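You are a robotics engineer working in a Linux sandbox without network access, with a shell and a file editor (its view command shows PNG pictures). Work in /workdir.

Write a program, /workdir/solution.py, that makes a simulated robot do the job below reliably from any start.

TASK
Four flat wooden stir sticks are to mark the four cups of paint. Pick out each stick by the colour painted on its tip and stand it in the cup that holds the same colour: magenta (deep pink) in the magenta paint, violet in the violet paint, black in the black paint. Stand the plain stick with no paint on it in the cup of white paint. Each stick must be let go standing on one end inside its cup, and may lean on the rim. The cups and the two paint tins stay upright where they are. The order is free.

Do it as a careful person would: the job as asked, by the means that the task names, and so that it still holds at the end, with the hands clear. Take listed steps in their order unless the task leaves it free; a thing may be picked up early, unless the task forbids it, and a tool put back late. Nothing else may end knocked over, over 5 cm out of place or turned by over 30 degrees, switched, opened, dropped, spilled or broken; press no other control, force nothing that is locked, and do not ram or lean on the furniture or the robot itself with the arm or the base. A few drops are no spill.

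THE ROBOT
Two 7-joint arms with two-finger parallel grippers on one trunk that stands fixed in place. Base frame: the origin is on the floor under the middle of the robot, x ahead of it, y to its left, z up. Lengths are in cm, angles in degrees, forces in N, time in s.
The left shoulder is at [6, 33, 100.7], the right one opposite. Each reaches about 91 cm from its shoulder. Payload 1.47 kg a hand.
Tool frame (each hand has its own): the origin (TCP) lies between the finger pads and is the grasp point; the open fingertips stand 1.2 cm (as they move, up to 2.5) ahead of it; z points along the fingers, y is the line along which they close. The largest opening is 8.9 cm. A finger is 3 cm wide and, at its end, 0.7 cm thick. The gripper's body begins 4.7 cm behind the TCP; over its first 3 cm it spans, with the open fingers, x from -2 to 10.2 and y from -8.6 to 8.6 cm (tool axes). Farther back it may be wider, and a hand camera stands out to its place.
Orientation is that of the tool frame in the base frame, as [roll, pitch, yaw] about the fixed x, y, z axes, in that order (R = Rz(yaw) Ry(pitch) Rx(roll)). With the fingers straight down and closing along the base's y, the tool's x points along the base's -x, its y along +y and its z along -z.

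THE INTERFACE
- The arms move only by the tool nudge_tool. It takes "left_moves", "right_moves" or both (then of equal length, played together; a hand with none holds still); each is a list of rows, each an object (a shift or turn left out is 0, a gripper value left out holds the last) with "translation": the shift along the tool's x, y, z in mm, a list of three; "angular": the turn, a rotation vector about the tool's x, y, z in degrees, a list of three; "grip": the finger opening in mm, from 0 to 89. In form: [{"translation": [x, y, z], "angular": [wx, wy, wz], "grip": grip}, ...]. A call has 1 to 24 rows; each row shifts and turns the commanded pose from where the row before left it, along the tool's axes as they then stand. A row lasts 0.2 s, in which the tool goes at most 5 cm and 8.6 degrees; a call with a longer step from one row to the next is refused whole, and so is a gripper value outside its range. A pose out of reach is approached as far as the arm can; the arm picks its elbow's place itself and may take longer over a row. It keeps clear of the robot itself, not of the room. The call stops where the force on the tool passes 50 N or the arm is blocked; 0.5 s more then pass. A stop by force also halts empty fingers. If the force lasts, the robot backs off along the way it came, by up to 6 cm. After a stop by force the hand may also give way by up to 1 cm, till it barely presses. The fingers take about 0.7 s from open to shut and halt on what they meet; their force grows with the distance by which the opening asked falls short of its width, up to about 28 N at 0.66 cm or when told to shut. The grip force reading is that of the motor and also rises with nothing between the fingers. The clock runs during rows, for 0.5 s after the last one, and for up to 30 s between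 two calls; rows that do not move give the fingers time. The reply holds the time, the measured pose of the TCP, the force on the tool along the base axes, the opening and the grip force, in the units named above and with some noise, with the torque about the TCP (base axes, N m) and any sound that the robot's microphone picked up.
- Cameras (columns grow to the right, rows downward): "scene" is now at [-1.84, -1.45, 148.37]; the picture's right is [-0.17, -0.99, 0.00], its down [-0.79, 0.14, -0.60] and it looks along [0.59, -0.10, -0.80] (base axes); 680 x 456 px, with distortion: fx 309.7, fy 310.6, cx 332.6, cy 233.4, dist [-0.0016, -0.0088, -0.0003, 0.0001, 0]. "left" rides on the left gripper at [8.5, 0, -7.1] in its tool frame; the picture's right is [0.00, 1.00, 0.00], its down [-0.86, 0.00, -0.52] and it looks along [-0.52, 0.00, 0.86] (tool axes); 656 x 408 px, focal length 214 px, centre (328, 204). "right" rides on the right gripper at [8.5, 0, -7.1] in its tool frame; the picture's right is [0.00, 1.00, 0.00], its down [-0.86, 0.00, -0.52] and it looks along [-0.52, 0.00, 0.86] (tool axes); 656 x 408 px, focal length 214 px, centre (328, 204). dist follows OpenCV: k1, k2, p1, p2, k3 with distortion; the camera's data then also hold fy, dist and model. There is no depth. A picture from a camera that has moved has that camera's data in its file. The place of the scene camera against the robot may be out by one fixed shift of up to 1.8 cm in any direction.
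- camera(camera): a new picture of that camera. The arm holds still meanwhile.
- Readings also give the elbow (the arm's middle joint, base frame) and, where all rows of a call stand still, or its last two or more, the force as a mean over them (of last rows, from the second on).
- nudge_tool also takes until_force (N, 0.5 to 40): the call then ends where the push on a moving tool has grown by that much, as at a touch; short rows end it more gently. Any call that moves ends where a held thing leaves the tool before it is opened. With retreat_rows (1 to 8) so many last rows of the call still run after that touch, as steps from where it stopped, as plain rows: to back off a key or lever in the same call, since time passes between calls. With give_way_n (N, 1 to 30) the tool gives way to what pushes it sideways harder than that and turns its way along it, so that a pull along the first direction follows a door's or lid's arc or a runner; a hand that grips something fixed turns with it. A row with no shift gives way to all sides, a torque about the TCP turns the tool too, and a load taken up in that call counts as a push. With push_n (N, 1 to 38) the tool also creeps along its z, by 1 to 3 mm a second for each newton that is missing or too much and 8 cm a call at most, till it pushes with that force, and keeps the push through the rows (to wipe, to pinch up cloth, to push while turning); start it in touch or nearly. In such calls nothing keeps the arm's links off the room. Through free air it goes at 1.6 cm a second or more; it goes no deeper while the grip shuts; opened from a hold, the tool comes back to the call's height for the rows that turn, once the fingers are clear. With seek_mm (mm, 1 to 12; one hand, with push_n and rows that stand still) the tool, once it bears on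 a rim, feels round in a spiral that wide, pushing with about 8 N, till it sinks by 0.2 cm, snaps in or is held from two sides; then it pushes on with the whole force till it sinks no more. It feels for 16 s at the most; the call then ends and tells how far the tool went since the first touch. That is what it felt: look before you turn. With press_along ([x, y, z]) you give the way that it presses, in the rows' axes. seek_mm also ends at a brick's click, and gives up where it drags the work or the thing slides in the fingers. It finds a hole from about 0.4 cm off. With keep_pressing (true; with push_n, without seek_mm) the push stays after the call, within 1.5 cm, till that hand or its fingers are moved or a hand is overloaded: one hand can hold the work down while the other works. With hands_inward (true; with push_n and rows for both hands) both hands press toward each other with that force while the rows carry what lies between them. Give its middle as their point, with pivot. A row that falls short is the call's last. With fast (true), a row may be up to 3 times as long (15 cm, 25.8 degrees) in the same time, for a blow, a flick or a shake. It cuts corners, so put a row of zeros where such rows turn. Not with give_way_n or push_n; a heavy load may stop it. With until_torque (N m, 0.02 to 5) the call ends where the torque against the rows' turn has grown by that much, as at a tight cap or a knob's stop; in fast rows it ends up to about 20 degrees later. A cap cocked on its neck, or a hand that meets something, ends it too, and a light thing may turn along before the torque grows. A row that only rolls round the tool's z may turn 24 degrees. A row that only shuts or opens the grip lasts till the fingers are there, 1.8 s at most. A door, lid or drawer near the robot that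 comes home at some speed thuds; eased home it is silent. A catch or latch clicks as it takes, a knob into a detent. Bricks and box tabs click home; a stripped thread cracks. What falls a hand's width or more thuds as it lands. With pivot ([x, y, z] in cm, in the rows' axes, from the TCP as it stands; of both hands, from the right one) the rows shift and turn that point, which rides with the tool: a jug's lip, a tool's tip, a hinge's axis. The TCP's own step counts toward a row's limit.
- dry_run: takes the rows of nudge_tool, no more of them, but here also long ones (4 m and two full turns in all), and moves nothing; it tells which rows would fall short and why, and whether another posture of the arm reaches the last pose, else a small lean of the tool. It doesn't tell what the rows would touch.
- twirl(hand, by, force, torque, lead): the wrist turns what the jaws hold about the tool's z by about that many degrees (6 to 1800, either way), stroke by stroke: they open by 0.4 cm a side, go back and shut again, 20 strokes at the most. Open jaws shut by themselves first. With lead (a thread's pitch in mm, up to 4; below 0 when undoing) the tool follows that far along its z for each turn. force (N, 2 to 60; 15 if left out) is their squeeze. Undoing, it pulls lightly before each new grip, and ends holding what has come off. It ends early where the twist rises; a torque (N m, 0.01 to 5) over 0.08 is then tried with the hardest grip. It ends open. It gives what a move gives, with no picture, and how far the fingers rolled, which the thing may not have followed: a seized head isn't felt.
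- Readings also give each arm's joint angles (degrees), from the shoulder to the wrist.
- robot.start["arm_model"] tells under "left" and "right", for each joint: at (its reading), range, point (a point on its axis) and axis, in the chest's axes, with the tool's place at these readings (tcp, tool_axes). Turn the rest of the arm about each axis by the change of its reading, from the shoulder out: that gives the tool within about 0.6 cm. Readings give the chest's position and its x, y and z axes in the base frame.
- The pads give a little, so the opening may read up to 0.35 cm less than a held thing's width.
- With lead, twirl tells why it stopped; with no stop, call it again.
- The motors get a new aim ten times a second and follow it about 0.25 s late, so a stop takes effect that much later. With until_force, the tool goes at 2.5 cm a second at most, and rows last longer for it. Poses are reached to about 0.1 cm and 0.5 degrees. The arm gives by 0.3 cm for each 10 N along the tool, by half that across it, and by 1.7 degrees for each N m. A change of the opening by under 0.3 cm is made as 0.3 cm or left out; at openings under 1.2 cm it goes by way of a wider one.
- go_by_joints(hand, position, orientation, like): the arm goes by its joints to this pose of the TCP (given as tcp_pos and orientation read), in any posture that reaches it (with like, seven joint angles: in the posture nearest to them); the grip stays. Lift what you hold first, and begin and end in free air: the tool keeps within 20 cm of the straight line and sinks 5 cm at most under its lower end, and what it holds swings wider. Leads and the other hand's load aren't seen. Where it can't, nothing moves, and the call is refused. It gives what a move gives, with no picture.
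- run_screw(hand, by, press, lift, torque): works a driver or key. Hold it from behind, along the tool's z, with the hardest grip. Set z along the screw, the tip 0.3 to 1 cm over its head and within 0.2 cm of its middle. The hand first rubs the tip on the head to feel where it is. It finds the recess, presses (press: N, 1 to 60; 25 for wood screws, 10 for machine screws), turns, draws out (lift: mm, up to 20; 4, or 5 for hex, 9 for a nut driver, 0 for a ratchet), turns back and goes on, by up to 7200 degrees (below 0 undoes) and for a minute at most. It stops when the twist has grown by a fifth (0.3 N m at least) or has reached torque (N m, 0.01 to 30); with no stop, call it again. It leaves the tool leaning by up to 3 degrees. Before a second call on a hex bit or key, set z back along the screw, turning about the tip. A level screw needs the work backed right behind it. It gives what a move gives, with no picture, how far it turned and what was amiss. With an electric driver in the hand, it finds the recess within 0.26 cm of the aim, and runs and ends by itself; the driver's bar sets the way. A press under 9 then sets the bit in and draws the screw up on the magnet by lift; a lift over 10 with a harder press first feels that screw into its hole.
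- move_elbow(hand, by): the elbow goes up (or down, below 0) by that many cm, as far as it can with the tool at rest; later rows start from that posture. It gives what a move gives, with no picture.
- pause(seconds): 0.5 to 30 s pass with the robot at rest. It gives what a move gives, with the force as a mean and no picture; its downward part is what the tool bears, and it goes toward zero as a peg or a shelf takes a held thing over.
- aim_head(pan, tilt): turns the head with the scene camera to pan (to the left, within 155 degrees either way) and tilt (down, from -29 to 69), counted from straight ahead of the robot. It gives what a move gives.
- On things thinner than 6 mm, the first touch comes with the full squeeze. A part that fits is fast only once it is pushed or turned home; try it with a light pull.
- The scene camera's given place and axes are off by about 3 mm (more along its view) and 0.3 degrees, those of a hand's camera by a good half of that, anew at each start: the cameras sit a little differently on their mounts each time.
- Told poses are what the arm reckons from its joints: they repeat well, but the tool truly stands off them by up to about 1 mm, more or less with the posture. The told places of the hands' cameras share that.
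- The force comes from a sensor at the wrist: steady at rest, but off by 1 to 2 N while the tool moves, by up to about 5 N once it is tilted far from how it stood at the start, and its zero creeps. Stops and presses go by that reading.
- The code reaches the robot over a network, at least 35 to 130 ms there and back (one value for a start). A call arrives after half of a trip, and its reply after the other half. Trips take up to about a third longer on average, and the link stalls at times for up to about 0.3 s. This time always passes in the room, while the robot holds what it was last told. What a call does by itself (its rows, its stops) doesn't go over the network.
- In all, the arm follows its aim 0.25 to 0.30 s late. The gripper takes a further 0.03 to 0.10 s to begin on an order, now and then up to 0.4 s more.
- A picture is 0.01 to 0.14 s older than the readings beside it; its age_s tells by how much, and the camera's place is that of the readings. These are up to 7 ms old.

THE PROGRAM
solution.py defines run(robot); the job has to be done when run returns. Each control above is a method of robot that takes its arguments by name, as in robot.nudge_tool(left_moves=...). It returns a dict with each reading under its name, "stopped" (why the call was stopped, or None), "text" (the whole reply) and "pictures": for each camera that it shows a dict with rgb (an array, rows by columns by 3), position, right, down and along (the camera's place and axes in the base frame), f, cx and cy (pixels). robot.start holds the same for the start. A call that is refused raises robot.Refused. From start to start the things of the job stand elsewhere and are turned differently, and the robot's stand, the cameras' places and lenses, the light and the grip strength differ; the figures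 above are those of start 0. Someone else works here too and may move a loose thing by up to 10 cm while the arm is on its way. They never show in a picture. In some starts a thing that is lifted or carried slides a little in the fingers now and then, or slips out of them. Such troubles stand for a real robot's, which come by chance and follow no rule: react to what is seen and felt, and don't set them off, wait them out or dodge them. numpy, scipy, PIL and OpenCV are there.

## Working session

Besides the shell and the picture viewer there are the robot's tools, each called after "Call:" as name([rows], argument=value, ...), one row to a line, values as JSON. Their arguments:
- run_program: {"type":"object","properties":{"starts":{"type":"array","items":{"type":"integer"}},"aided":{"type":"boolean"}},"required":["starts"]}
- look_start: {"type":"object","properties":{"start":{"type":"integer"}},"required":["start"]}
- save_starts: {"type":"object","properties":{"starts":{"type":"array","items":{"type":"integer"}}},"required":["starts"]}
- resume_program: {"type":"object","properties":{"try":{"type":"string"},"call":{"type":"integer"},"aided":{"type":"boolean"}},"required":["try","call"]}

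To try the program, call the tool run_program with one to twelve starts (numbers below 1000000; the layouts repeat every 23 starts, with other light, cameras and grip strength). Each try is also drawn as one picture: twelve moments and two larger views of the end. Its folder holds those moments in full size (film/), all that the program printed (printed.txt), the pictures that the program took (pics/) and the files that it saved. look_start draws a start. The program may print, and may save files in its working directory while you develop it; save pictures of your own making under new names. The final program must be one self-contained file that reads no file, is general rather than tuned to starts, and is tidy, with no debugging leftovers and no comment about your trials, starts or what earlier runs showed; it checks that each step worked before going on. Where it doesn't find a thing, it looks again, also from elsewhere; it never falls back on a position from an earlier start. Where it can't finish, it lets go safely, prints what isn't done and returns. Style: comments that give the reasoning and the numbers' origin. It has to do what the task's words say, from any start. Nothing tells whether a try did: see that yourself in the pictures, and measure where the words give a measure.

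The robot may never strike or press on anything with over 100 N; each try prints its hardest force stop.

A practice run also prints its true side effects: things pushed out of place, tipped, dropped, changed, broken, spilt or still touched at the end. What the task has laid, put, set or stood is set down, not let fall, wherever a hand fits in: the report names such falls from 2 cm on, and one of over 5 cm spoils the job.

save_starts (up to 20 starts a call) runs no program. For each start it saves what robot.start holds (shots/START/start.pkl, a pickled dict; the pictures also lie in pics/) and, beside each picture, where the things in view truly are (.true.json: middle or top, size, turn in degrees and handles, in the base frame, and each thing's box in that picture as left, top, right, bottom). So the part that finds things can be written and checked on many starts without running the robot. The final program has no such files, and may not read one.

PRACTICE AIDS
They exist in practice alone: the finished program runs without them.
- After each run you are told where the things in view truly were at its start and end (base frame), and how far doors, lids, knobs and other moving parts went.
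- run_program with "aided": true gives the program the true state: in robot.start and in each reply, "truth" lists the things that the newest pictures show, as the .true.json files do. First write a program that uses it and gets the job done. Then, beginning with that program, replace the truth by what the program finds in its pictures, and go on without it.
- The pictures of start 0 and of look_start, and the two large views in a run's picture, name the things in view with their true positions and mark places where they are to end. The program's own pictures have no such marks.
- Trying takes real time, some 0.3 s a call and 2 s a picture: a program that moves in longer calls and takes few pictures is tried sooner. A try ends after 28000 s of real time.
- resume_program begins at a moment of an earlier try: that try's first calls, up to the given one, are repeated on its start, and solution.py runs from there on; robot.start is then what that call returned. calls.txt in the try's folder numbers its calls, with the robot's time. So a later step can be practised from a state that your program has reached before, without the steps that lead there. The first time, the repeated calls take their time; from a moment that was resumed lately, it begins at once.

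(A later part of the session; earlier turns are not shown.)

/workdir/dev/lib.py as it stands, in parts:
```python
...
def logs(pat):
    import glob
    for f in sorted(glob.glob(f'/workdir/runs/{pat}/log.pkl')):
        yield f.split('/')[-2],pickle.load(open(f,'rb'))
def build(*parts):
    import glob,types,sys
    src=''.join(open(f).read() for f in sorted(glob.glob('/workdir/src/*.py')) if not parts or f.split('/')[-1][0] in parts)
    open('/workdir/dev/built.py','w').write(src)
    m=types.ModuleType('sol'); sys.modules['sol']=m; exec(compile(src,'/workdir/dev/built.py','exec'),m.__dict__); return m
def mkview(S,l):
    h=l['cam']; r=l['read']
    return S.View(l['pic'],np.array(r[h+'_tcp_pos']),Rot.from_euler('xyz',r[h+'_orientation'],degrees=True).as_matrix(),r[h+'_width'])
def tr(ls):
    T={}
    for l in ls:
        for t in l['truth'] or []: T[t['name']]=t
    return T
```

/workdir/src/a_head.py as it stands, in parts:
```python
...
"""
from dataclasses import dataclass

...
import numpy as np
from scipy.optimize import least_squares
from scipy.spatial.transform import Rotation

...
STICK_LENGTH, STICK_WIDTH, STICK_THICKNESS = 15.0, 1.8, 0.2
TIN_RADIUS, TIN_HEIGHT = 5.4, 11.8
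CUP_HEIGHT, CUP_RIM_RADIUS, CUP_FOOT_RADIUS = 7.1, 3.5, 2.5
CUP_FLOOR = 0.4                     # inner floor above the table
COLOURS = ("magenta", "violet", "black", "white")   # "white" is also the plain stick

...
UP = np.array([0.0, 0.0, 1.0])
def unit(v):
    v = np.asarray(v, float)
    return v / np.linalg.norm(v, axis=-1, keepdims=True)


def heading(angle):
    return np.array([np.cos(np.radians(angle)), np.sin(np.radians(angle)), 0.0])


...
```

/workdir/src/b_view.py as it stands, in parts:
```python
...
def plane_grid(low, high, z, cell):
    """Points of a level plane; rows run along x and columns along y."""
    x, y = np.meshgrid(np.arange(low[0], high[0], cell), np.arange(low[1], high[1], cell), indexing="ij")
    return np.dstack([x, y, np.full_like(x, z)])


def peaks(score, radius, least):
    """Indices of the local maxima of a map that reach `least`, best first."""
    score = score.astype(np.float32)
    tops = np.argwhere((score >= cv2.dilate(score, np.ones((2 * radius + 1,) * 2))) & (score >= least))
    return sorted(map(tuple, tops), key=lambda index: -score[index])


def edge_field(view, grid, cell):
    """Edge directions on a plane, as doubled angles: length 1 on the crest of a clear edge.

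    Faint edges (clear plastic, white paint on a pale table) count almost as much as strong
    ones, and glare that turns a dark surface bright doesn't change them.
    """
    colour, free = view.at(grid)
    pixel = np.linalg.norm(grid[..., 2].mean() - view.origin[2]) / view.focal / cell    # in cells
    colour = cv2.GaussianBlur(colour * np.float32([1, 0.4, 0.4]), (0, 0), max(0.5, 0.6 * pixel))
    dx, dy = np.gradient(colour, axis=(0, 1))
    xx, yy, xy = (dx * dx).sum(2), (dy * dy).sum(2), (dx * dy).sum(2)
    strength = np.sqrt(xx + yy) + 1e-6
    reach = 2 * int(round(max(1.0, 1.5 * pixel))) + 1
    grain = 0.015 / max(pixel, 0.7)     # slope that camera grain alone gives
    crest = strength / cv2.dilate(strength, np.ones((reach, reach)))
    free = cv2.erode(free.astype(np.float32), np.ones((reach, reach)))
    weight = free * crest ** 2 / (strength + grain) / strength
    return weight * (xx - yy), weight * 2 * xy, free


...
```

```bash
cd /workdir; python - <<'E'
s=open('src/b_view.py').read()
s=s[:s.index('def edge_field')]
open('src/b_view.py','w').write(s)
E
cat > src/c_round.py <<'E'
# What the paints look like on that scale, away from glare.
PAINTS = {"magenta": (0.45, 1.2, 0.05), "violet": (0.45, 0.33, -0.6), "black": (0.22, 0.0, 0.0)}


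def paint_at(views, points):
    """The paint that covers a third of these points in some view, else "white".

    A lamp's glare whitens any paint but never darkens one, so one view is proof.
    """
    best, share = "white", 1 / 3
    for view in views:
        colour, free = view.at(points)
        for name, paint in PAINTS.items():
            covered = np.mean(free & (np.linalg.norm(colour - paint, axis=-1) < 0.3))
            if covered > share:
                best, share = name, covered
    return best


def table_height(views):
    """The level at which the views agree best: the table carries most of the pattern."""
    def agreement(z, cell):
        grid = plane_grid(AREA_LOW, AREA_HIGH, z, cell)
        slopes = []
        for view in views:
            colour, free = view.at(grid)
            # The views stand side by side, so only change along y tells of height.
            slope = np.gradient(cv2.GaussianBlur(colour, (0, 0), 0.3 / cell), cell, axis=1)
            free = cv2.erode(free.astype(np.float32), np.ones((int(2 / cell),) * 2))
            slopes.append(free[..., None] * slope / (np.linalg.norm(slope, axis=2, keepdims=True) + 0.05))
        return (sum(slopes) ** 2).sum() / sum((slope ** 2).sum() for slope in slopes)

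    rough = max(np.arange(60.0, 92.0), key=lambda z: agreement(z, 0.4))
    return max(rough + np.arange(-1, 1.01, 0.2), key=lambda z: agreement(z, 0.25))


# ---------------------------------------------------------------- cups and tins

@dataclass
class Vessel:
    """A cup or a tin."""
    foot: np.ndarray                # middle of its base, on the table
    radius: float
    height: float
    paint: str = None
    level: float = None             # of the paint, above the table

    def offset(self, points):
        """Level distance of points from the axis."""
        return np.linalg.norm(points[..., :2] - self.foot[:2], axis=-1)

    def distance(self, points):
        """Distance of points from the cylinder round it, below 0 inside."""
        out, over = self.offset(points) - self.radius, points[..., 2] - self.foot[2] - self.height
        return np.hypot(np.maximum(out, 0), np.maximum(over, 0)) + np.minimum(np.maximum(out, over), 0)


def edges(view, grid, cell):
    """Weight (0 to 1), direction and visibility of the edges that a view shows on a plane.

    Faint edges (clear plastic, white paint on a pale table) count almost as much as strong
    ones, and glare that turns a dark surface bright doesn't change them.
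    """
    colour, free = view.at(grid)
    pixel = abs(grid[0, 0, 2] - view.origin[2]) / view.focal / cell     # its size in cells
    colour = cv2.GaussianBlur(colour * np.float32([1, 0.4, 0.4]), (0, 0), max(0.5, 0.6 * pixel))
    dx, dy = np.gradient(colour, axis=(0, 1))
    xx, yy, xy = (dx * dx).sum(2), (dy * dy).sum(2), (dx * dy).sum(2)
    strength = np.sqrt(xx + yy) + 1e-6
    window = np.ones((2 * round(max(1.0, 1.5 * pixel)) + 1,) * 2)
    crest = strength / cv2.dilate(strength, window)
    grain = 0.015 / max(pixel, 0.7)     # slope that camera grain alone gives
    free = cv2.erode(free.astype(np.float32), window)
    return free * crest ** 2 * strength / (strength + grain), np.arctan2(2 * xy, xx - yy) / 2, free


def ring_score(views, low, high, z, radii, cell):
    """For each place on a plane, how much of a ring round it shows edges that run along it."""
    pad = int(np.ceil(radii[-1] / cell)) + 2
    grid = plane_grid(np.asarray(low[:2]) - pad * cell, np.asarray(high[:2]) + pad * cell, z, cell)
    dx, dy = np.mgrid[-pad:pad + 1, -pad:pad + 1].astype(np.float32)
    radius, angle = np.hypot(dx, dy) * cell, np.arctan2(dy, dx)
    ring = np.maximum(0, 1 - np.abs(radius - np.clip(radius, radii[0], radii[-1])) / max(cell, 0.12))
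    ring = (ring / ring.sum()).astype(np.float32)
    fields = [edges(view, grid, cell) for view in views]
    # Four harmonics add up to a test that passes edges within about 15 degrees of the ring.
    found = sum(cv2.filter2D(sum(weight * wave(k * turn) for weight, turn, _ in fields), -1, ring * wave(k * angle))
                for k in (2, 4, 6, 8) for wave in (np.cos, np.sin)) / 4
    # A blocked view doesn't spoil the others, but a single glimpse is not enough.
    seen = np.maximum(cv2.filter2D(sum(free for *_, free in fields), -1, ring), 0.75 * min(len(views), 2))
    return (found / seen)[pad:-pad, pad:-pad], grid[pad:-pad, pad:-pad]


def cup_score(views, low, high, table, levels, cell):
    """Rim plus edge of the paint, for the best of these levels of paint: score, place, level."""
    rim, grid = ring_score(views, low, high, table + CUP_HEIGHT, [CUP_RIM_RADIUS], cell)
    discs = []
    for level in levels:
        radius = np.interp(level, [0, CUP_HEIGHT], [CUP_FOOT_RADIUS, CUP_RIM_RADIUS]) - 0.12   # inside the wall
        disc, _ = ring_score(views, low, high, table + level, [radius], cell)
        discs.append(cv2.resize(disc, rim.shape[::-1]))
    grid[..., 2] = table
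    return rim + np.max(discs, 0), grid, np.asarray(levels)[np.argmax(discs, 0)]


def find_cups(views, table):
    """The best cup of each paint, by its name."""
    score, grid, level = cup_score(views, AREA_LOW, AREA_HIGH, table, np.arange(1.5, 6.6, 0.5), 0.2)
    cups = {}
    for index in peaks(score, 30, 0.25):        # clutter scores up to 0.2, cups 0.4 to 0.7
        disc = plane_grid(grid[index] - 1.6, grid[index] + 1.6, table + level[index], 0.3)
        paint = paint_at(views, disc)
        cups.setdefault(paint, Vessel(grid[index], CUP_RIM_RADIUS, CUP_HEIGHT, paint, level[index]))
    return cups


def find_tins(views, table):
    """The two tins, by the grooves round their lids."""
    score, grid = ring_score(views, AREA_LOW, AREA_HIGH, table + TIN_HEIGHT, [3.6, TIN_RADIUS], 0.2)
    return [Vessel(grid[index] - TIN_HEIGHT * UP, TIN_RADIUS, TIN_HEIGHT)
            for index in peaks(score, 50, 0.06)[:2]]        # clutter scores up to 0.05, lids about 0.1


E
cat > src/d_stick.py <<'E'
# ---------------------------------------------------------------- sticks

@dataclass
class Stick:
    centre: np.ndarray
    along: np.ndarray               # toward the painted tip
    across: np.ndarray
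    paint: str = None
    score: float = 0.0

    def at(self, length, width=0.0):
        """Points on the stick, counted from its middle."""
        return self.centre + np.multiply.outer(length, self.along) + np.multiply.outer(width, self.across)

    def distance(self, points):
        local = (points - self.centre) @ np.array([self.along, self.across, np.cross(self.along, self.across)]).T
        half = np.array([STICK_LENGTH, STICK_WIDTH, STICK_THICKNESS]) / 2
        return np.linalg.norm(np.maximum(np.abs(local) - half, 0), axis=-1)

    def moved(self, rotation, shift):
        return replace(self, centre=rotation @ self.centre + shift,
                       along=rotation @ self.along, across=rotation @ self.across)


def woodness(colour):
    """1 for pale yellow wood in light or shade, 0 for the table, metal, paint and brown."""
    light = colour[..., 0]
    red, yellow = (colour[..., k] / np.maximum(light, 0.1) for k in (1, 2))
    return (np.clip((yellow - 0.1) / 0.2, 0, 1) * np.clip((0.7 - red) / 0.3, 0, 1)
            * np.clip((light - 0.3) / 0.2, 0, 1))


def hidden(view, points, vessels):
    """Whether points lie in a cup or behind a tin."""
    result = np.zeros(points.shape[:-1], bool)
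    for vessel in vessels:
        depth = vessel.foot[2] + vessel.height - 0.7 - points[..., 2]
        if vessel.paint:
            result |= (depth > 0) & (vessel.offset(points) < vessel.radius)
        else:
            sight = view.origin - points
            nearest = ((vessel.foot - points) * sight)[..., :2].sum(-1) / ((sight[..., :2] ** 2).sum(-1) + 1e-6)
            share = np.clip(nearest, 0, np.maximum(depth / sight[..., 2], 0))
            result |= (depth > 0) & (vessel.offset(points + share[..., None] * sight) < vessel.radius)
    return result


def stick_score(views, vessels, centre, along, across, gap):
    """How well each of many poses (rows of the arrays) fits a stick in the views, 0 to 1.

    Pairs of probes straddle its outline, `gap` to either side.  A pair scores if the two
    differ and the inner one is wood; on the last 3 cm it may be any paint.
    """
    half = STICK_LENGTH / 2
    stations = np.array([-6.4, -4.9, -3.4, -1.9, -0.4, 1.1, 2.6, 3.8, 5.4, 6.4, -half, half])
    bare = stations < half - 3.5
    weight = np.where(np.abs(stations) == half, 2.5, 1.0)       # the ends alone fix the lengthwise place
    side = np.abs(stations) < half
    # Probe order: station, side of the stick, inner or outer.
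    lengths = stations[:, None, None] + (np.sign(stations) * ~side)[:, None, None] * [[-gap, gap], [-gap, gap]]
    widths = np.where(side[:, None], STICK_WIDTH / 2 + np.array([-gap, gap]), 0.15)[:, None] * [[-1], [1]]
    probes = (centre[:, None, None, None] + lengths[..., None] * along[:, None, None, None]
              + widths[..., None] * across[:, None, None, None]).astype(np.float32)
    total = seen = 0
    for view in views:
        colour, free = view.at(probes)
        inner, outer = colour[..., 0, :], colour[..., 1, :]
        contrast = np.linalg.norm(inner - outer, axis=-1)
        tip = inner[:, -3:-2].mean(2, keepdims=True)
        own = np.where(bare[:, None], woodness(inner), np.clip(1.5 - 4 * np.linalg.norm(inner - tip, axis=-1), 0, 1))
        visible = weight * (free.all((2, 3)) & ~hidden(view, probes[:, :, 0, 0], vessels))
        total = total + (visible * (own * contrast / (contrast + 0.15)).min(2)).sum(1)
        seen = seen + visible.sum(1)
    # A pose that is mostly out of sight must not win on the little that shows.
    return total / np.maximum(seen, 0.4 * weight.sum() * min(len(views), 3))


def fit_stick(views, vessels, stick, spread, pivot=0.0):
    """Improve a pose by rounds of random trials that close in on the best ones.

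    spread: how far it may be off along, across and square to its face (cm), and in its
    swing and tilt (degrees) about the point `pivot` cm from its middle.
    """
    axes = np.array([stick.along, stick.across, np.cross(stick.along, stick.across)])

    def poses(trials):
        steps = trials * spread
        turn = (Rotation.from_rotvec(np.radians(steps[:, 3:4]) * axes[2])
                * Rotation.from_rotvec(np.radians(steps[:, 4:5]) * axes[1]))
        along = turn.apply(stick.along)
        return stick.at(pivot) + steps[:, :3] @ axes + (steps[:, :1] * 0 - pivot) * along, along, turn.apply(stick.across)

    random = np.random.default_rng(0)
    mean, covariance = np.zeros(5), np.eye(5)
    for gap in (0.45, 0.45, 0.45, 0.35, 0.3, 0.25, 0.2, 0.2):
        trials = random.multivariate_normal(mean, covariance, 600)
        score = stick_score(views, vessels, *poses(trials), gap) - 0.004 * (trials ** 2).sum(1)
        best = trials[np.argsort(-score)[:30]]
        mean, covariance = best.mean(0), 1.5 * np.cov(best.T) + 1e-5 * np.eye(5)
    pose = poses(mean[None])
    return Stick(*(part[0] for part in pose), stick.paint, stick_score(views, vessels, *pose, 0.4)[0])


def best_pose(views, vessels, centre, along):
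    """The best of many poses in which the stick's width is level."""
    across = unit(np.cross(UP, along))
    best = np.argmax(stick_score(views, vessels, centre, along, across, 0.45))
    return Stick(centre[best], along[best], across[best])


def stick_in_cup(views, vessels, cup):
    """The best fit for a stick that stands in this cup and leans on its rim."""
    ways = np.array([heading(angle) for angle in range(0, 360, 5)])
    feet = cup.foot + CUP_FLOOR * UP + REST_FOOT * ways
    down = [np.sin(lean) * ways - np.cos(lean) * UP for lean in np.radians(REST_LEAN + np.array([-4, 0, 4]))]
    rough = best_pose(views, vessels, np.vstack([feet - STICK_LENGTH / 2 * d for d in down]), np.vstack(down))
    return fit_stick(views, vessels, rough, (0.4, 0.4, 0.4, 5, 3))


def wooden_bars(view, z):
    """Strips of wood with none beside them, as (strength, point, direction) on a plane."""
    cell = 0.25
    grid = plane_grid(AREA_LOW, AREA_HIGH, z, cell)
    colour, free = view.at(grid)
    wood = woodness(colour) * free
    dx, dy = np.mgrid[-16:17, -16:17] * cell
    ways = [heading(angle) for angle in range(0, 180, 5)]
    scores = []
    for way in ways:
        length, width = dx * way[0] + dy * way[1], dy * way[0] - dx * way[1]
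        strips = [np.float32((np.abs(length) < 3) * np.maximum(0, 0.7 - np.abs(width - at))) for at in (0, -1.7, 1.7)]
        middle, *flanks = (cv2.filter2D(wood, -1, strip / strip.sum()) for strip in strips)
        scores.append(middle - 0.5 * sum(flanks) - 0.25 * np.maximum(*flanks))
    score, which = np.max(scores, 0), np.argmax(scores, 0)
    return [(score[index], grid[index], ways[which[index]]) for index in peaks(score, 8, 0.45)]


def find_sticks(views, table, vessels, known=()):
    """Sticks that lie or lean anywhere in the views, apart from the known ones."""
    found = list(known)
    heights = table + np.arange(0.1, STICK_LENGTH - 1, TIN_HEIGHT / 14)     # meets the tins' lids too
    bars = [(*bar, view) for view in views for bar in wooden_bars(view, table + TIN_HEIGHT / 2)]
    for _, point, way, view in sorted(bars, key=lambda bar: -bar[0])[:60]:
        sight = point - view.origin
        if any(stick.distance(view.origin + np.outer(np.linspace(0.5, 1.5, 100), sight)).min() < 0.5 for stick in found):
            continue
        # The bar fixes the plane through the lens that holds the stick.  Try all heights
        # of its two ends, both ways round, and each part of the wood as the bar's middle.
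        bare, tip, middle, sign = (part.ravel() for part in np.meshgrid(heights, heights, np.arange(-5, 5.1), (-1, 1)))
        rise = (tip - bare) / STICK_LENGTH
        upward = unit(np.cross(np.cross(sight, way), way))
        upward *= np.sign(upward[2])
        climb = np.clip(rise / upward[2], -1, 1)
        along = np.outer(sign * np.sqrt(1 - climb ** 2), way) + np.outer(climb, upward)
        on_bar = view.origin + np.outer(((bare + tip) / 2 + middle * rise - view.origin[2]) / sight[2], sight)
        rough = best_pose(views, vessels, on_bar - middle[:, None] * along, along)
        stick = fit_stick(views, vessels, rough, (0.7, 0.5, 0.7, 4, 5))
        if stick.score > SURE and all(other.distance(stick.at(np.array([-4, 0, 4]))).max() > 0.8 for other in found):
            stick.paint = paint_at(views, stick.at(np.linspace(5.2, 6.9, 8)))
            found.append(stick)
    return found[len(known):]


E
python - <<'E'
s=open('/workdir/src/a_head.py').read()
s=s.replace("from dataclasses import dataclass","from dataclasses import dataclass, replace").replace("from scipy.optimize import least_squares\n","")
s=s.replace('''COLOURS = (''','''REST_LEAN, REST_FOOT = 38.0, 2.15   # a stick's lean in a cup, and its foot's way from the axis
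SURE = 0.4
AREA_LOW, AREA_HIGH = (28.0, -70.0), (80.0, 56.0)   # what the arms reach of the table
COLOURS = (''')
open('/workdir/src/a_head.py','w').write(s)
E
cat >> dev/lib.py <<'E'
NAME={'magenta':'magenta-tipped stir stick','violet':'violet-tipped stir stick','black':'black-tipped stir stick','white':'spare stir stick'}
np.set_printoptions(precision=2,suppress=True,linewidth=200)
def sdesc(s): return '%-7s sc %.2f c %s yaw %.1f rise %.1f'%(s.paint,s.score,s.centre,np.degrees(np.arctan2(s.along[1],s.along[0])),np.degrees(np.arcsin(s.along[2])))
E
cat > dev/t_all.py <<'E'
import sys,time; sys.path.insert(0,'dev')
from lib import *
S=build('a','b','c','d')
for n,L in logs(sys.argv[1]):
    V=[mkview(S,l) for l in L[:4]]; T=tr(L[:4]); t=time.time()
    z=S.table_height(V); cups=S.find_cups(V,z); tins=S.find_tins(V,z); t1=time.time()
    print(n,'table %.1f'%z,*[(k[0],(c.foot-T[f'cup of {k} paint']['centre'])[:2],c.level) for k,c in cups.items()],*[min((t.foot[:2]-T[k]['centre'][:2] for k in T if k.endswith(' tin')),key=np.linalg.norm) for t in tins])
    st=S.find_sticks(V,z,tins+list(cups.values()))
    for s in st: print('    ',sdesc(s),'err',s.centre-T[NAME[s.paint]]['centre'])
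    print('    in cup',[round(S.stick_in_cup(V,tins+list(cups.values()),c).score,2) for c in cups.values()],'time %.1f %.1f'%(t1-t,time.time()-t1))
E
python dev/t_all.py '00[5-7]*'
```

```text
005_start25 table 76.2 ('m', array([-0.,  0.]), np.float64(3.0)) ('b', array([-0.2,  0.2]), np.float64(3.0)) ('v', array([-0.2,  0.1]), np.float64(2.5)) ('w', array([-0.1,  0.2]), np.float64(5.0)) [-0.1  0.2] [-0.1 -0.8]
     white   sc 0.77 c [ 49.69 -34.53  87.69] yaw 0.1 rise -0.0 err [-0.21 -0.03 -0.21]
     violet  sc 0.74 c [ 49.18 -30.48  87.64] yaw -0.1 rise 0.3 err [-0.42  0.02 -0.26]
     black   sc 0.81 c [51.9  37.66 87.5 ] yaw 1.6 rise -3.2 err [-0.    0.16 -0.4 ]
     magenta sc 0.83 c [51.53 41.79 87.28] yaw -0.2 rise 0.3 err [-0.07  0.29 -0.62]
     white   sc 0.40 c [ 76.33 -39.55  79.72] yaw 111.7 rise 25.1 err [26.43 -5.05 -8.18]
     white   sc 0.64 c [ 84.27 -35.67  77.13] yaw 17.7 rise 8.5 err [ 34.37  -1.17 -10.77]
    in cup [np.float64(0.03), np.float64(0.01), np.float64(0.07), np.float64(0.08)] time 2.7 6.8
006_start0 table 76.2 ('w', array([-0. , -0.1]), np.float64(5.0)) ('v', array([-0. , -0.1]), np.float64(2.5)) ('m', array([ 0.1, -0.1]), np.float64(2.5)) ('b', array([-0. , -0.1]), np.float64(3.0)) [-0.1  0.2] [-0.1 -0.2]
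     black   sc 0.79 c [55.25 27.48 87.73] yaw 0.3 rise 0.1 err [-0.05 -0.02 -0.17]
     magenta sc 0.79 c [54.88 31.59 87.65] yaw 0.2 rise -0.1 err [-0.12  0.09 -0.25]
     white   sc 0.77 c [ 53.25 -44.61  87.78] yaw -0.3 rise -0.5 err [-0.05 -0.11 -0.12]
     violet  sc 0.74 c [ 52.98 -40.53  88.02] yaw -0.3 rise -0.5 err [-0.02 -0.03  0.12]
    in cup [np.float64(0.1), np.float64(0.02), np.float64(0.17), np.float64(0.04)] time 2.6 4.7
006_start1 table 76.0 ('m', array([0.3, 0.1]), np.float64(2.5)) ('v', array([0.2, 0. ]), np.float64(2.5)) ('w', array([ 0.3, -0.2]), np.float64(5.0)) ('b', array([0.2, 0. ]), np.float64(3.0)) [0.2 0.1] [ 0.2 -0.3]
     black   sc 0.81 c [57.2  31.09 87.76] yaw -0.2 rise 0.2 err [ 0.2   0.09 -0.14]
     white   sc 0.64 c [ 50.96 -37.34  87.43] yaw -178.8 rise -2.5 err [-4.04  3.66 -0.47]
     white   sc 0.78 c [ 55.15 -41.33  87.72] yaw 0.8 rise 2.3 err [ 0.15 -0.33 -0.18]
     magenta sc 0.78 c [56.87 35.14 87.75] yaw -0.2 rise 0.3 err [ 0.17  0.14 -0.15]
     white   sc 0.48 c [ 78.76 -44.52  76.64] yaw -83.7 rise 4.7 err [ 23.76  -3.52 -11.26]
     white   sc 0.63 c [ 84.33 -35.91  77.01] yaw 14.9 rise 3.6 err [ 29.33   5.09 -10.89]
     white   sc 0.41 c [ 68.14 -49.81  81.61] yaw 112.6 rise 44.2 err [13.14 -8.81 -6.29]
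    in cup [np.float64(0.04), np.float64(0.05), np.float64(0.08), np.float64(0.04)] time 2.6 7.2
006_start3 table 76.0 ('w', array([ 0.1, -0.3]), np.float64(5.0)) ('v', array([-0.2, -0.2]), np.float64(2.5)) ('m', array([-0.,  0.]), np.float64(2.5)) ('b', array([-0. , -0.1]), np.float64(3.0)) [ 0.2 -0.2] [-0.  0.]
     violet  sc 0.74 c [ 64.32 -35.7   88.02] yaw -0.4 rise -0.6 err [ 0.02 -0.2   0.12]
     black   sc 0.77 c [66.62 32.66 87.89] yaw -0.6 rise 2.4 err [ 0.02  0.16 -0.01]
     white   sc 0.72 c [ 64.74 -39.77  88.06] yaw 0.8 rise -0.2 err [ 0.14 -0.27  0.16]
     magenta sc 0.76 c [66.25 36.57 88.19] yaw 0.3 rise -0.3 err [-0.05  0.07  0.29]
     white   sc 0.43 c [ 72.61 -54.75  82.41] yaw 116.8 rise 41.8 err [  8.01 -15.25  -5.49]
    in cup [np.float64(0.01), np.float64(0.06), np.float64(0.01), np.float64(0.0)] time 2.3 5.2
006_start4 table 76.4 ('w', array([0.2, 0.4]), np.float64(5.0)) ('m', array([0.2, 0. ]), np.float64(3.0)) ('v', array([0.2, 0.1]), np.float64(2.5)) ('b', array([-0. ,  0.1]), np.float64(3.0)) [-0.  1.] [-0.  0.]
     white   sc 0.76 c [ 55.16 -51.02  87.76] yaw 179.8 rise 0.7 err [ 0.16  0.28 -0.14]
     violet  sc 0.78 c [ 54.96 -47.09  87.56] yaw -1.0 rise -1.0 err [ 0.26  0.21 -0.34]
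     magenta sc 0.78 c [56.54 24.8  87.95] yaw -0.0 rise 0.6 err [-0.16  0.1   0.05]
     black   sc 0.81 c [56.92 20.8  87.97] yaw 0.2 rise 0.1 err [-0.08  0.1   0.07]
     white   sc 0.55 c [ 78.48 -48.82  76.95] yaw -82.5 rise 3.2 err [ 23.48   2.48 -10.95]
     white   sc 0.63 c [ 83.3  -39.17  78.43] yaw 25.6 rise 9.8 err [28.3  12.13 -9.47]
    in cup [np.float64(0.14), np.float64(0.03), np.float64(0.05), np.float64(0.14)] time 2.9 7.5
006_start5 table 76.4 ('m', array([-0. , -0.2]), np.float64(3.0)) ('w', array([-0.2,  0.2]), np.float64(5.0)) ('b', array([-0. , -0.1]), np.float64(3.0)) ('v', array([-0.2, -0.1]), np.float64(3.0)) [-0.4  1. ] [21.2 39.6]
     magenta sc 0.77 c [51.67 17.53 88.02] yaw -0.3 rise 0.0 err [-0.03 -0.17  0.12]
     black   sc 0.80 c [51.97 13.54 88.07] yaw -0.2 rise 0.0 err [-0.03 -0.16  0.17]
     violet  sc 0.80 c [ 49.33 -54.35  87.48] yaw -1.0 rise -0.8 err [-0.37 -0.05 -0.42]
     white   sc 0.78 c [ 49.6  -58.37  87.5 ] yaw 179.2 rise 0.5 err [-0.4  -0.07 -0.4 ]
     white   sc 0.45 c [ 69.56 -50.65  83.79] yaw -138.0 rise 63.7 err [19.56  7.65 -4.11]
     black   sc 0.41 c [77.66 41.2  83.04] yaw -125.2 rise -11.2 err [25.66 27.5  -4.86]
    in cup [np.float64(0.09), np.float64(0.03), np.float64(0.01), np.float64(0.02)] time 2.9 6.5
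006_start6 table 76.0 ('w', array([-0.1,  0.1]), np.float64(5.0)) ('m', array([-0.,  0.]), np.float64(3.0)) ('v', array([-0.2,  0.1]), np.float64(3.0)) ('b', array([-0.2,  0. ]), np.float64(3.5)) [-0.4  0.6] [-0.2  0. ]
     magenta sc 0.78 c [56.61 25.14 87.88] yaw 0.4 rise -1.5 err [-0.09  0.04 -0.02]
     black   sc 0.79 c [56.9  21.19 87.84] yaw 0.7 rise -1.1 err [-0.1   0.09 -0.06]
     violet  sc 0.74 c [ 54.35 -46.93  87.76] yaw 0.3 rise 1.3 err [-0.35 -0.03 -0.14]
     white   sc 0.78 c [ 54.77 -50.87  87.9 ] yaw 179.6 rise 0.8 err [-0.23  0.03  0.  ]
     white   sc 0.62 c [ 74.85 -45.27  82.05] yaw -132.3 rise 55.3 err [19.85  5.63 -5.85]
     white   sc 0.68 c [ 83.97 -40.72  77.16] yaw 17.2 rise 6.7 err [ 28.97  10.18 -10.74]
    in cup [np.float64(0.07), np.float64(0.01), np.float64(0.09), np.float64(0.01)] time 2.9 7.9
007_start10 table 75.8 ('w', array([-0.2, -0.1]), np.float64(5.0)) ('m', array([0.1, 0. ]), np.float64(2.5)) ('v', array([-0. , -0.1]), np.float64(3.0)) ('b', array([-0.1,  0.1]), np.float64(3.0)) [-0.2  0.1] [-0.   0.1]
     magenta sc 0.78 c [61.75 26.58 87.58] yaw 0.1 rise -0.3 err [ 0.05  0.18 -0.32]
     black   sc 0.79 c [62.07 22.51 87.59] yaw 0.7 rise -0.8 err [ 0.07  0.11 -0.31]
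     white   sc 0.79 c [ 59.8  -49.76  87.61] yaw 0.0 rise 0.7 err [-0.2  -0.16 -0.29]
     violet  sc 0.76 c [ 59.34 -45.84  87.43] yaw 0.2 rise 0.3 err [-0.36 -0.24 -0.47]
    in cup [np.float64(0.03), np.float64(0.01), np.float64(0.0), np.float64(0.04)] time 2.8 5.1
007_start7 table 76.2 ('w', array([-0.1, -0.1]), np.float64(5.0)) ('b', array([ 0.1, -0.4]), np.float64(3.0)) ('m', array([-0.2, -0.3]), np.float64(2.5)) ('v', array([-0.1, -0.1]), np.float64(2.5)) [-0.   0.7] [-0.  -0.3]
     magenta sc 0.77 c [51.46 23.27 87.75] yaw -0.1 rise 0.2 err [-0.24 -0.13 -0.15]
     black   sc 0.78 c [51.82 19.24 87.78] yaw -0.3 rise 0.8 err [-0.18 -0.16 -0.12]
     white   sc 0.76 c [ 49.96 -52.86  87.43] yaw -1.2 rise -1.9 err [-0.04 -0.26 -0.47]
     violet  sc 0.78 c [ 49.69 -48.81  87.38] yaw -1.8 rise -1.5 err [-0.01 -0.21 -0.52]
     white   sc 0.58 c [ 70.29 -49.64  82.52] yaw -136.6 rise 63.6 err [20.29  2.96 -5.38]
     white   sc 0.43 c [ 69.56 -38.85  87.92] yaw -153.9 rise -15.9 err [19.56 13.75  0.02]
     white   sc 0.41 c [76.16 39.84 84.55] yaw -115.1 rise -28.0 err [26.16 92.44 -3.35]
     white   sc 0.41 c [ 78.97 -45.36  77.89] yaw 14.8 rise 6.4 err [ 28.97   7.24 -10.01]
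     white   sc 0.41 c [ 62.49 -58.05  83.66] yaw 108.0 rise 48.3 err [12.49 -5.45 -4.24]
    in cup [np.float64(0.05), np.float64(0.03), np.float64(0.02), np.float64(0.0)] time 2.6 5.8
007_start8 table 76.2 ('w', array([-0.1,  0. ]), np.float64(5.0)) ('b', array([-0. , -0.2]), np.float64(3.0)) ('m', array([-0. , -0.2]), np.float64(2.5)) ('v', array([ 0.1, -0.1]), np.float64(3.0)) [-0.2  0.4] [-0.2 -0.2]
     black   sc 0.79 c [56.84 22.77 87.78] yaw 0.0 rise -0.0 err [-0.16 -0.13 -0.12]
     magenta sc 0.79 c [56.49 26.77 87.77] yaw 0.3 rise -0.5 err [-0.21 -0.13 -0.13]
     violet  sc 0.78 c [ 54.7  -45.26  87.47] yaw -1.0 rise -2.6 err [ 0.   -0.16 -0.43]
     white   sc 0.77 c [ 54.96 -49.14  87.73] yaw -0.6 rise -1.3 err [-0.04 -0.04 -0.17]
     white   sc 0.52 c [ 78.28 -44.51  76.78] yaw -82.8 rise 4.3 err [ 23.28   4.59 -11.12]
     white   sc 0.50 c [ 81.78 -33.84  79.91] yaw 41.4 rise 28.3 err [26.78 15.26 -7.99]
    in cup [np.float64(0.07), np.float64(0.07), np.float64(0.05), np.float64(0.03)] time 2.3 7.9
007_start9 table 75.8 ('m', array([ 0.2, -0.2]), np.float64(2.5)) ('w', array([-0. , -0.1]), np.float64(5.0)) ('v', array([-0. , -0.4]), np.float64(2.5)) ('b', array([ 0.1, -0.2]), np.float64(3.0)) [-0.2 -0.1] [ 0.2 -0.1]
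     magenta sc 0.75 c [61.95 22.55 87.33] yaw -0.3 rise -0.6 err [ 0.25 -0.05 -0.57]
     black   sc 0.81 c [62.2  18.57 87.33] yaw -0.2 rise 0.0 err [ 0.2  -0.03 -0.57]
     violet  sc 0.76 c [ 59.51 -49.76  87.53] yaw -0.2 rise -0.1 err [-0.19 -0.36 -0.37]
     white   sc 0.78 c [ 59.95 -53.67  87.67] yaw 179.9 rise -0.5 err [-0.05 -0.27 -0.23]
     white   sc 0.40 c [ 78.84 -51.89  82.37] yaw -177.5 rise 57.8 err [18.84  1.51 -5.53]
    in cup [np.float64(0.15), np.float64(0.19), np.float64(0.04), np.float64(0.0)] time 2.9 5.6
```

```bash
cd /workdir; python - <<'E'
s=open('src/d_stick.py').read()
old=s[s.index("        visible = weight * (free.all"):s.index("def fit_stick")]
new='''        visible = free.all((2, 3)) & ~hidden(view, probes[:, :, 0, 0], vessels)
        total = total + visible * (own * contrast / (contrast + 0.15)).min(2)
        seen = seen + visible
    # A geometric mean over the stations, so that a missing end or tip costs dearly.  A pose
    # that is mostly out of sight must not win on the little that shows.
    weight = weight * np.minimum(seen / min(len(views), 2), 1)
    mean = np.exp((weight * np.log(total / np.maximum(seen, 1) + 0.05)).sum(1) / (weight.sum(1) + 1e-6))
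    return mean * np.minimum(weight.sum(1) / 6.5, 1)


'''
s=s.replace(old,new)
open('src/d_stick.py','w').write(s)
E
sed -i 's/\[round(S.stick_in_cup(V,tins+list(cups.values()),c).score,2) for c in cups.values()\]/np.array([S.stick_in_cup(V,tins+list(cups.values()),c).score for c in cups.values()])/; s/,c.level) for/,float(c.level)) for/' dev/t_all.py
sed -i 's/^SURE = 0.4/SURE = 0.3/' src/a_head.py
python dev/t_all.py '00[5-7]*' | sed 's/array//g'
```

```text
005_start25 table 76.2 ('m', ([-0.,  0.]), 3.0) ('b', ([-0.2,  0.2]), 3.0) ('v', ([-0.2,  0.1]), 2.5) ('w', ([-0.1,  0.2]), 5.0) [-0.1  0.2] [-0.1 -0.8]
     white   sc 0.82 c [ 49.7  -34.52  87.69] yaw 0.0 rise -0.1 err [-0.2  -0.02 -0.21]
     violet  sc 0.79 c [ 49.15 -30.47  87.66] yaw 0.3 rise 0.9 err [-0.45  0.03 -0.24]
     black   sc 0.86 c [51.9  37.65 87.51] yaw 1.6 rise -3.2 err [ 0.    0.15 -0.39]
     magenta sc 0.88 c [51.54 41.79 87.25] yaw -0.4 rise 0.7 err [-0.06  0.29 -0.65]
     white   sc 0.45 c [ 76.29 -39.7   79.84] yaw 112.2 rise 27.1 err [26.39 -5.2  -8.06]
     white   sc 0.68 c [ 84.54 -36.28  76.42] yaw 10.7 rise 1.1 err [ 34.64  -1.78 -11.48]
     white   sc 0.39 c [ 67.2  -49.62  83.49] yaw 117.5 rise 50.6 err [ 17.3  -15.12  -4.41]
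     white   sc 0.48 c [ 46.06 -33.39  87.16] yaw -152.8 rise -1.8 err [-3.84  1.11 -0.74]
    in cup [0.09 0.06 0.09 0.11] time 3.2 7.1
006_start0 table 76.2 ('w', ([-0. , -0.1]), 5.0) ('v', ([-0. , -0.1]), 2.5) ('m', ([ 0.1, -0.1]), 2.5) ('b', ([-0. , -0.1]), 3.0) [-0.1  0.2] [-0.1 -0.2]
     black   sc 0.84 c [55.22 27.48 87.74] yaw 0.2 rise 0.1 err [-0.08 -0.02 -0.16]
     magenta sc 0.69 c [54.99 31.3  86.26] yaw 2.8 rise 12.6 err [-0.01 -0.2  -1.64]
     white   sc 0.82 c [ 53.25 -44.61  87.78] yaw -0.3 rise -0.5 err [-0.05 -0.11 -0.12]
     violet  sc 0.72 c [ 52.71 -40.58  87.94] yaw 0.5 rise 0.0 err [-0.29 -0.08  0.04]
     magenta sc 0.82 c [54.87 31.59 87.64] yaw 0.2 rise -0.1 err [-0.13  0.09 -0.26]
     white   sc 0.37 c [ 72.34 -60.11  82.25] yaw 122.3 rise 45.9 err [ 19.04 -15.61  -5.65]
     white   sc 0.39 c [ 78.92 -50.62  81.63] yaw -136.2 rise 44.8 err [25.62 -6.12 -6.27]
    in cup [0.05 0.06 0.07 0.09] time 2.6 6.0
006_start1 table 76.0 ('m', ([0.3, 0.1]), 2.5) ('v', ([0.2, 0. ]), 2.5) ('w', ([ 0.3, -0.2]), 5.0) ('b', ([0.2, 0. ]), 3.0) [0.2 0.1] [ 0.2 -0.3]
     black   sc 0.86 c [57.21 31.1  87.76] yaw -0.1 rise 0.2 err [ 0.21  0.1  -0.14]
     violet  sc 0.76 c [ 54.94 -37.49  87.3 ] yaw -3.1 rise -3.3 err [ 0.24 -0.49 -0.6 ]
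     white   sc 0.83 c [ 55.17 -41.32  87.72] yaw 0.7 rise 2.1 err [ 0.17 -0.32 -0.18]
     magenta sc 0.73 c [56.86 35.14 87.71] yaw -0.5 rise 0.8 err [ 0.16  0.14 -0.19]
     white   sc 0.44 c [ 77.18 -40.55  78.57] yaw 113.1 rise 26.7 err [22.18  0.45 -9.33]
     white   sc 0.67 c [ 84.6  -36.47  76.56] yaw 8.2 rise -0.9 err [ 29.6    4.53 -11.34]
     white   sc 0.34 c [ 67.6  -50.56  82.94] yaw 125.3 rise 55.6 err [12.6  -9.56 -4.96]
     white   sc 0.34 c [ 51.38 -34.43  80.93] yaw 73.4 rise 54.7 err [-3.62  6.57 -6.97]
    in cup [0.07 0.09 0.11 0.08] time 3.1 9.3
006_start3 table 76.0 ('w', ([ 0.1, -0.3]), 5.0) ('v', ([-0.2, -0.2]), 2.5) ('m', ([-0.,  0.]), 2.5) ('b', ([-0. , -0.1]), 3.0) [ 0.2 -0.2] [-0.  0.]
     violet  sc 0.76 c [ 64.32 -35.69  88.01] yaw -0.5 rise -0.5 err [ 0.02 -0.19  0.11]
     black   sc 0.55 c [65.74 32.7  83.37] yaw 176.0 rise -54.4 err [-0.86  0.2  -4.53]
     white   sc 0.77 c [ 64.73 -39.78  88.03] yaw 0.9 rise 0.0 err [ 0.13 -0.28  0.13]
     white   sc 0.84 c [65.9  37.14 86.65] yaw -171.9 rise 17.9 err [ 1.3  76.64 -1.25]
     black   sc 0.81 c [66.59 32.62 88.05] yaw -0.3 rise 1.2 err [-0.01  0.12  0.15]
     white   sc 0.36 c [ 78.86 -38.97  82.88] yaw 5.3 rise -57.5 err [14.26  0.53 -5.02]
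     white   sc 0.49 c [ 73.11 -56.25  81.34] yaw -54.9 rise -47.7 err [  8.51 -16.75  -6.56]
    in cup [0.1  0.08 0.06 0.05] time 3.0 5.8
006_start4 table 76.4 ('w', ([0.2, 0.4]), 5.0) ('m', ([0.2, 0. ]), 3.0) ('v', ([0.2, 0.1]), 2.5) ('b', ([-0. ,  0.1]), 3.0) [-0.  1.] [-0.  0.]
     white   sc 0.81 c [ 55.15 -51.01  87.77] yaw 179.9 rise 0.5 err [ 0.15  0.29 -0.13]
     violet  sc 0.83 c [ 54.93 -47.17  87.47] yaw 0.0 rise 0.4 err [ 0.23  0.13 -0.43]
     magenta sc 0.79 c [56.55 24.78 87.99] yaw -0.0 rise 0.5 err [-0.15  0.08  0.09]
     black   sc 0.86 c [56.9  20.8  87.97] yaw 0.2 rise 0.2 err [-0.1   0.1   0.07]
     white   sc 0.48 c [ 76.98 -44.66  78.93] yaw 109.6 rise 24.0 err [21.98  6.64 -8.97]
     white   sc 0.66 c [ 83.65 -39.79  77.54] yaw 18.8 rise 1.3 err [ 28.65  11.51 -10.36]
     white   sc 0.38 c [ 68.05 -55.41  81.48] yaw 118.4 rise 49.9 err [13.05 -4.11 -6.42]
     black   sc 0.42 c [77.11 39.7  84.34] yaw -33.8 rise -52.1 err [20.11 19.   -3.56]
    in cup [0.07 0.07 0.1  0.1 ] time 2.8 7.6
006_start5 table 76.4 ('m', ([-0. , -0.2]), 3.0) ('w', ([-0.2,  0.2]), 5.0) ('b', ([-0. , -0.1]), 3.0) ('v', ([-0.2, -0.1]), 3.0) [-0.4  1. ] [21.2 39.6]
     magenta sc 0.82 c [51.57 17.57 88.  ] yaw -0.4 rise 0.2 err [-0.13 -0.13  0.1 ]
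     black   sc 0.85 c [51.95 13.55 88.06] yaw -0.3 rise 0.1 err [-0.05 -0.15  0.16]
     violet  sc 0.85 c [ 49.32 -54.35  87.47] yaw -0.4 rise -0.0 err [-0.38 -0.05 -0.43]
     white   sc 0.82 c [ 49.59 -58.37  87.5 ] yaw 179.6 rise 0.2 err [-0.41 -0.07 -0.4 ]
     white   sc 0.48 c [ 69.59 -50.63  83.69] yaw -135.9 rise 63.1 err [19.59  7.67 -4.21]
     white   sc 0.40 c [ 73.28 -43.05  81.85] yaw 143.5 rise 42.4 err [23.28 15.25 -6.05]
     black   sc 0.32 c [79.29 44.53 80.26] yaw -122.3 rise -22.9 err [27.29 30.83 -7.64]
     white   sc 0.34 c [ 77.53 -42.48  80.86] yaw -150.4 rise -17.3 err [27.53 15.82 -7.04]
     black   sc 0.34 c [74.41 40.17 86.97] yaw -111.4 rise -17.9 err [22.41 26.47 -0.93]
    in cup [0.08 0.11 0.08 0.07] time 2.9 6.7
006_start6 table 76.0 ('w', ([-0.1,  0.1]), 5.0) ('m', ([-0.,  0.]), 3.0) ('v', ([-0.2,  0.1]), 3.0) ('b', ([-0.2,  0. ]), 3.5) [-0.4  0.6] [-0.2  0. ]
     magenta sc 0.81 c [56.58 25.16 87.88] yaw 0.2 rise -1.2 err [-0.12  0.06 -0.02]
     black   sc 0.84 c [56.88 21.2  87.81] yaw 0.7 rise -0.5 err [-0.12  0.1  -0.09]
     violet  sc 0.75 c [ 54.33 -46.96  87.69] yaw 0.5 rise 2.6 err [-0.37 -0.06 -0.21]
     white   sc 0.83 c [ 54.77 -50.88  87.9 ] yaw 179.6 rise 0.6 err [-0.23  0.02  0.  ]
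     white   sc 0.60 c [ 74.83 -45.16  82.08] yaw -132.9 rise 55.4 err [19.83  5.74 -5.82]
     white   sc 0.68 c [ 84.38 -41.33  76.71] yaw 11.8 rise 4.3 err [ 29.38   9.57 -11.19]
    in cup [0.08 0.06 0.1  0.07] time 2.4 7.3
007_start10 table 75.8 ('w', ([-0.2, -0.1]), 5.0) ('m', ([0.1, 0. ]), 2.5) ('v', ([-0. , -0.1]), 3.0) ('b', ([-0.1,  0.1]), 3.0) [-0.2  0.1] [-0.   0.1]
     magenta sc 0.82 c [61.74 26.57 87.57] yaw -0.0 rise -0.3 err [ 0.04  0.17 -0.33]
     black   sc 0.84 c [62.07 22.51 87.6 ] yaw 0.6 rise -0.8 err [ 0.07  0.11 -0.3 ]
     white   sc 0.84 c [ 59.8  -49.76  87.61] yaw 0.0 rise 0.7 err [-0.2  -0.16 -0.29]
     white   sc 0.82 c [ 59.13 -46.45  86.36] yaw -10.1 rise -17.4 err [-0.87  3.15 -1.54]
     white   sc 0.35 c [ 78.96 -38.64  82.39] yaw 2.7 rise -55.4 err [18.96 10.96 -5.51]
     white   sc 0.39 c [ 72.54 -55.55  81.3 ] yaw -51.3 rise -51.9 err [12.54 -5.95 -6.6 ]
    in cup [0.05 0.06 0.05 0.09] time 3.0 5.5
007_start7 table 76.2 ('w', ([-0.1, -0.1]), 5.0) ('b', ([ 0.1, -0.4]), 3.0) ('m', ([-0.2, -0.3]), 2.5) ('v', ([-0.1, -0.1]), 2.5) [-0.   0.7] [-0.  -0.3]
     magenta sc 0.80 c [51.47 23.26 87.72] yaw 0.2 rise 0.4 err [-0.23 -0.14 -0.18]
     black   sc 0.83 c [51.82 19.24 87.77] yaw -0.3 rise 0.8 err [-0.18 -0.16 -0.13]
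     white   sc 0.81 c [ 49.96 -52.85  87.44] yaw -1.3 rise -2.0 err [-0.04 -0.25 -0.46]
     violet  sc 0.83 c [ 49.66 -48.85  87.33] yaw -0.8 rise -0.6 err [-0.04 -0.25 -0.57]
     white   sc 0.61 c [ 70.29 -49.63  82.5 ] yaw -136.4 rise 63.5 err [20.29  2.97 -5.4 ]
     white   sc 0.42 c [ 72.33 -42.71  82.49] yaw 151.2 rise 39.9 err [22.33  9.89 -5.41]
     black   sc 0.30 c [78.78 44.49 80.6 ] yaw -122.3 rise -31.1 err [26.78 25.09 -7.3 ]
     white   sc 0.33 c [ 79.06 -46.1   76.85] yaw -170.1 rise 0.4 err [ 29.06   6.5  -11.05]
     white   sc 0.37 c [ 62.86 -60.15  82.63] yaw 110.0 rise 53.1 err [12.86 -7.55 -5.27]
    in cup [0.08 0.08 0.06 0.1 ] time 2.9 7.5
007_start8 table 76.2 ('w', ([-0.1,  0. ]), 5.0) ('b', ([-0. , -0.2]), 3.0) ('m', ([-0. , -0.2]), 2.5) ('v', ([ 0.1, -0.1]), 3.0) [-0.2  0.4] [-0.2 -0.2]
     black   sc 0.85 c [56.81 22.78 87.78] yaw -0.2 rise 0.3 err [-0.19 -0.12 -0.12]
     magenta sc 0.83 c [56.49 26.77 87.77] yaw 0.3 rise -0.5 err [-0.21 -0.13 -0.13]
     violet  sc 0.83 c [ 54.71 -45.25  87.48] yaw -1.2 rise -2.7 err [ 0.01 -0.15 -0.42]
     white   sc 0.82 c [ 54.96 -49.14  87.7 ] yaw -0.5 rise -1.2 err [-0.04 -0.04 -0.2 ]
     white   sc 0.49 c [ 78.7  -44.52  76.03] yaw -80.4 rise -0.3 err [ 23.7    4.58 -11.87]
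     white   sc 0.55 c [ 82.1  -34.05  79.55] yaw 34.8 rise 22.0 err [27.1  15.05 -8.35]
     white   sc 0.35 c [ 67.27 -50.75  82.82] yaw -39.6 rise -63.8 err [12.27 -1.65 -5.08]
     white   sc 0.40 c [ 51.08 -45.43  82.01] yaw 85.5 rise -51.7 err [-3.92  3.67 -5.89]
    in cup [0.13 0.1  0.1  0.09] time 2.8 8.0
007_start9 table 75.8 ('m', ([ 0.2, -0.2]), 2.5) ('w', ([-0. , -0.1]), 5.0) ('v', ([-0. , -0.4]), 2.5) ('b', ([ 0.1, -0.2]), 3.0) [-0.2 -0.1] [ 0.2 -0.1]
     magenta sc 0.68 c [62.06 22.18 86.61] yaw -4.8 rise -6.1 err [ 0.36 -0.42 -1.29]
     black   sc 0.86 c [62.19 18.57 87.32] yaw -0.1 rise -0.0 err [ 0.19 -0.03 -0.58]
     violet  sc 0.79 c [ 59.53 -49.79  87.46] yaw -0.1 rise 0.2 err [-0.17 -0.39 -0.44]
     white   sc 0.83 c [ 59.95 -53.67  87.68] yaw 180.0 rise -0.5 err [-0.05 -0.27 -0.22]
     white   sc 0.45 c [ 78.79 -51.9   82.51] yaw -174.9 rise 58.2 err [18.79  1.5  -5.39]
     white   sc 0.46 c [ 72.84 -61.12  81.2 ] yaw 120.5 rise 44.9 err [12.84 -7.72 -6.7 ]
    in cup [0.1  0.09 0.08 0.05] time 2.8 5.6
```

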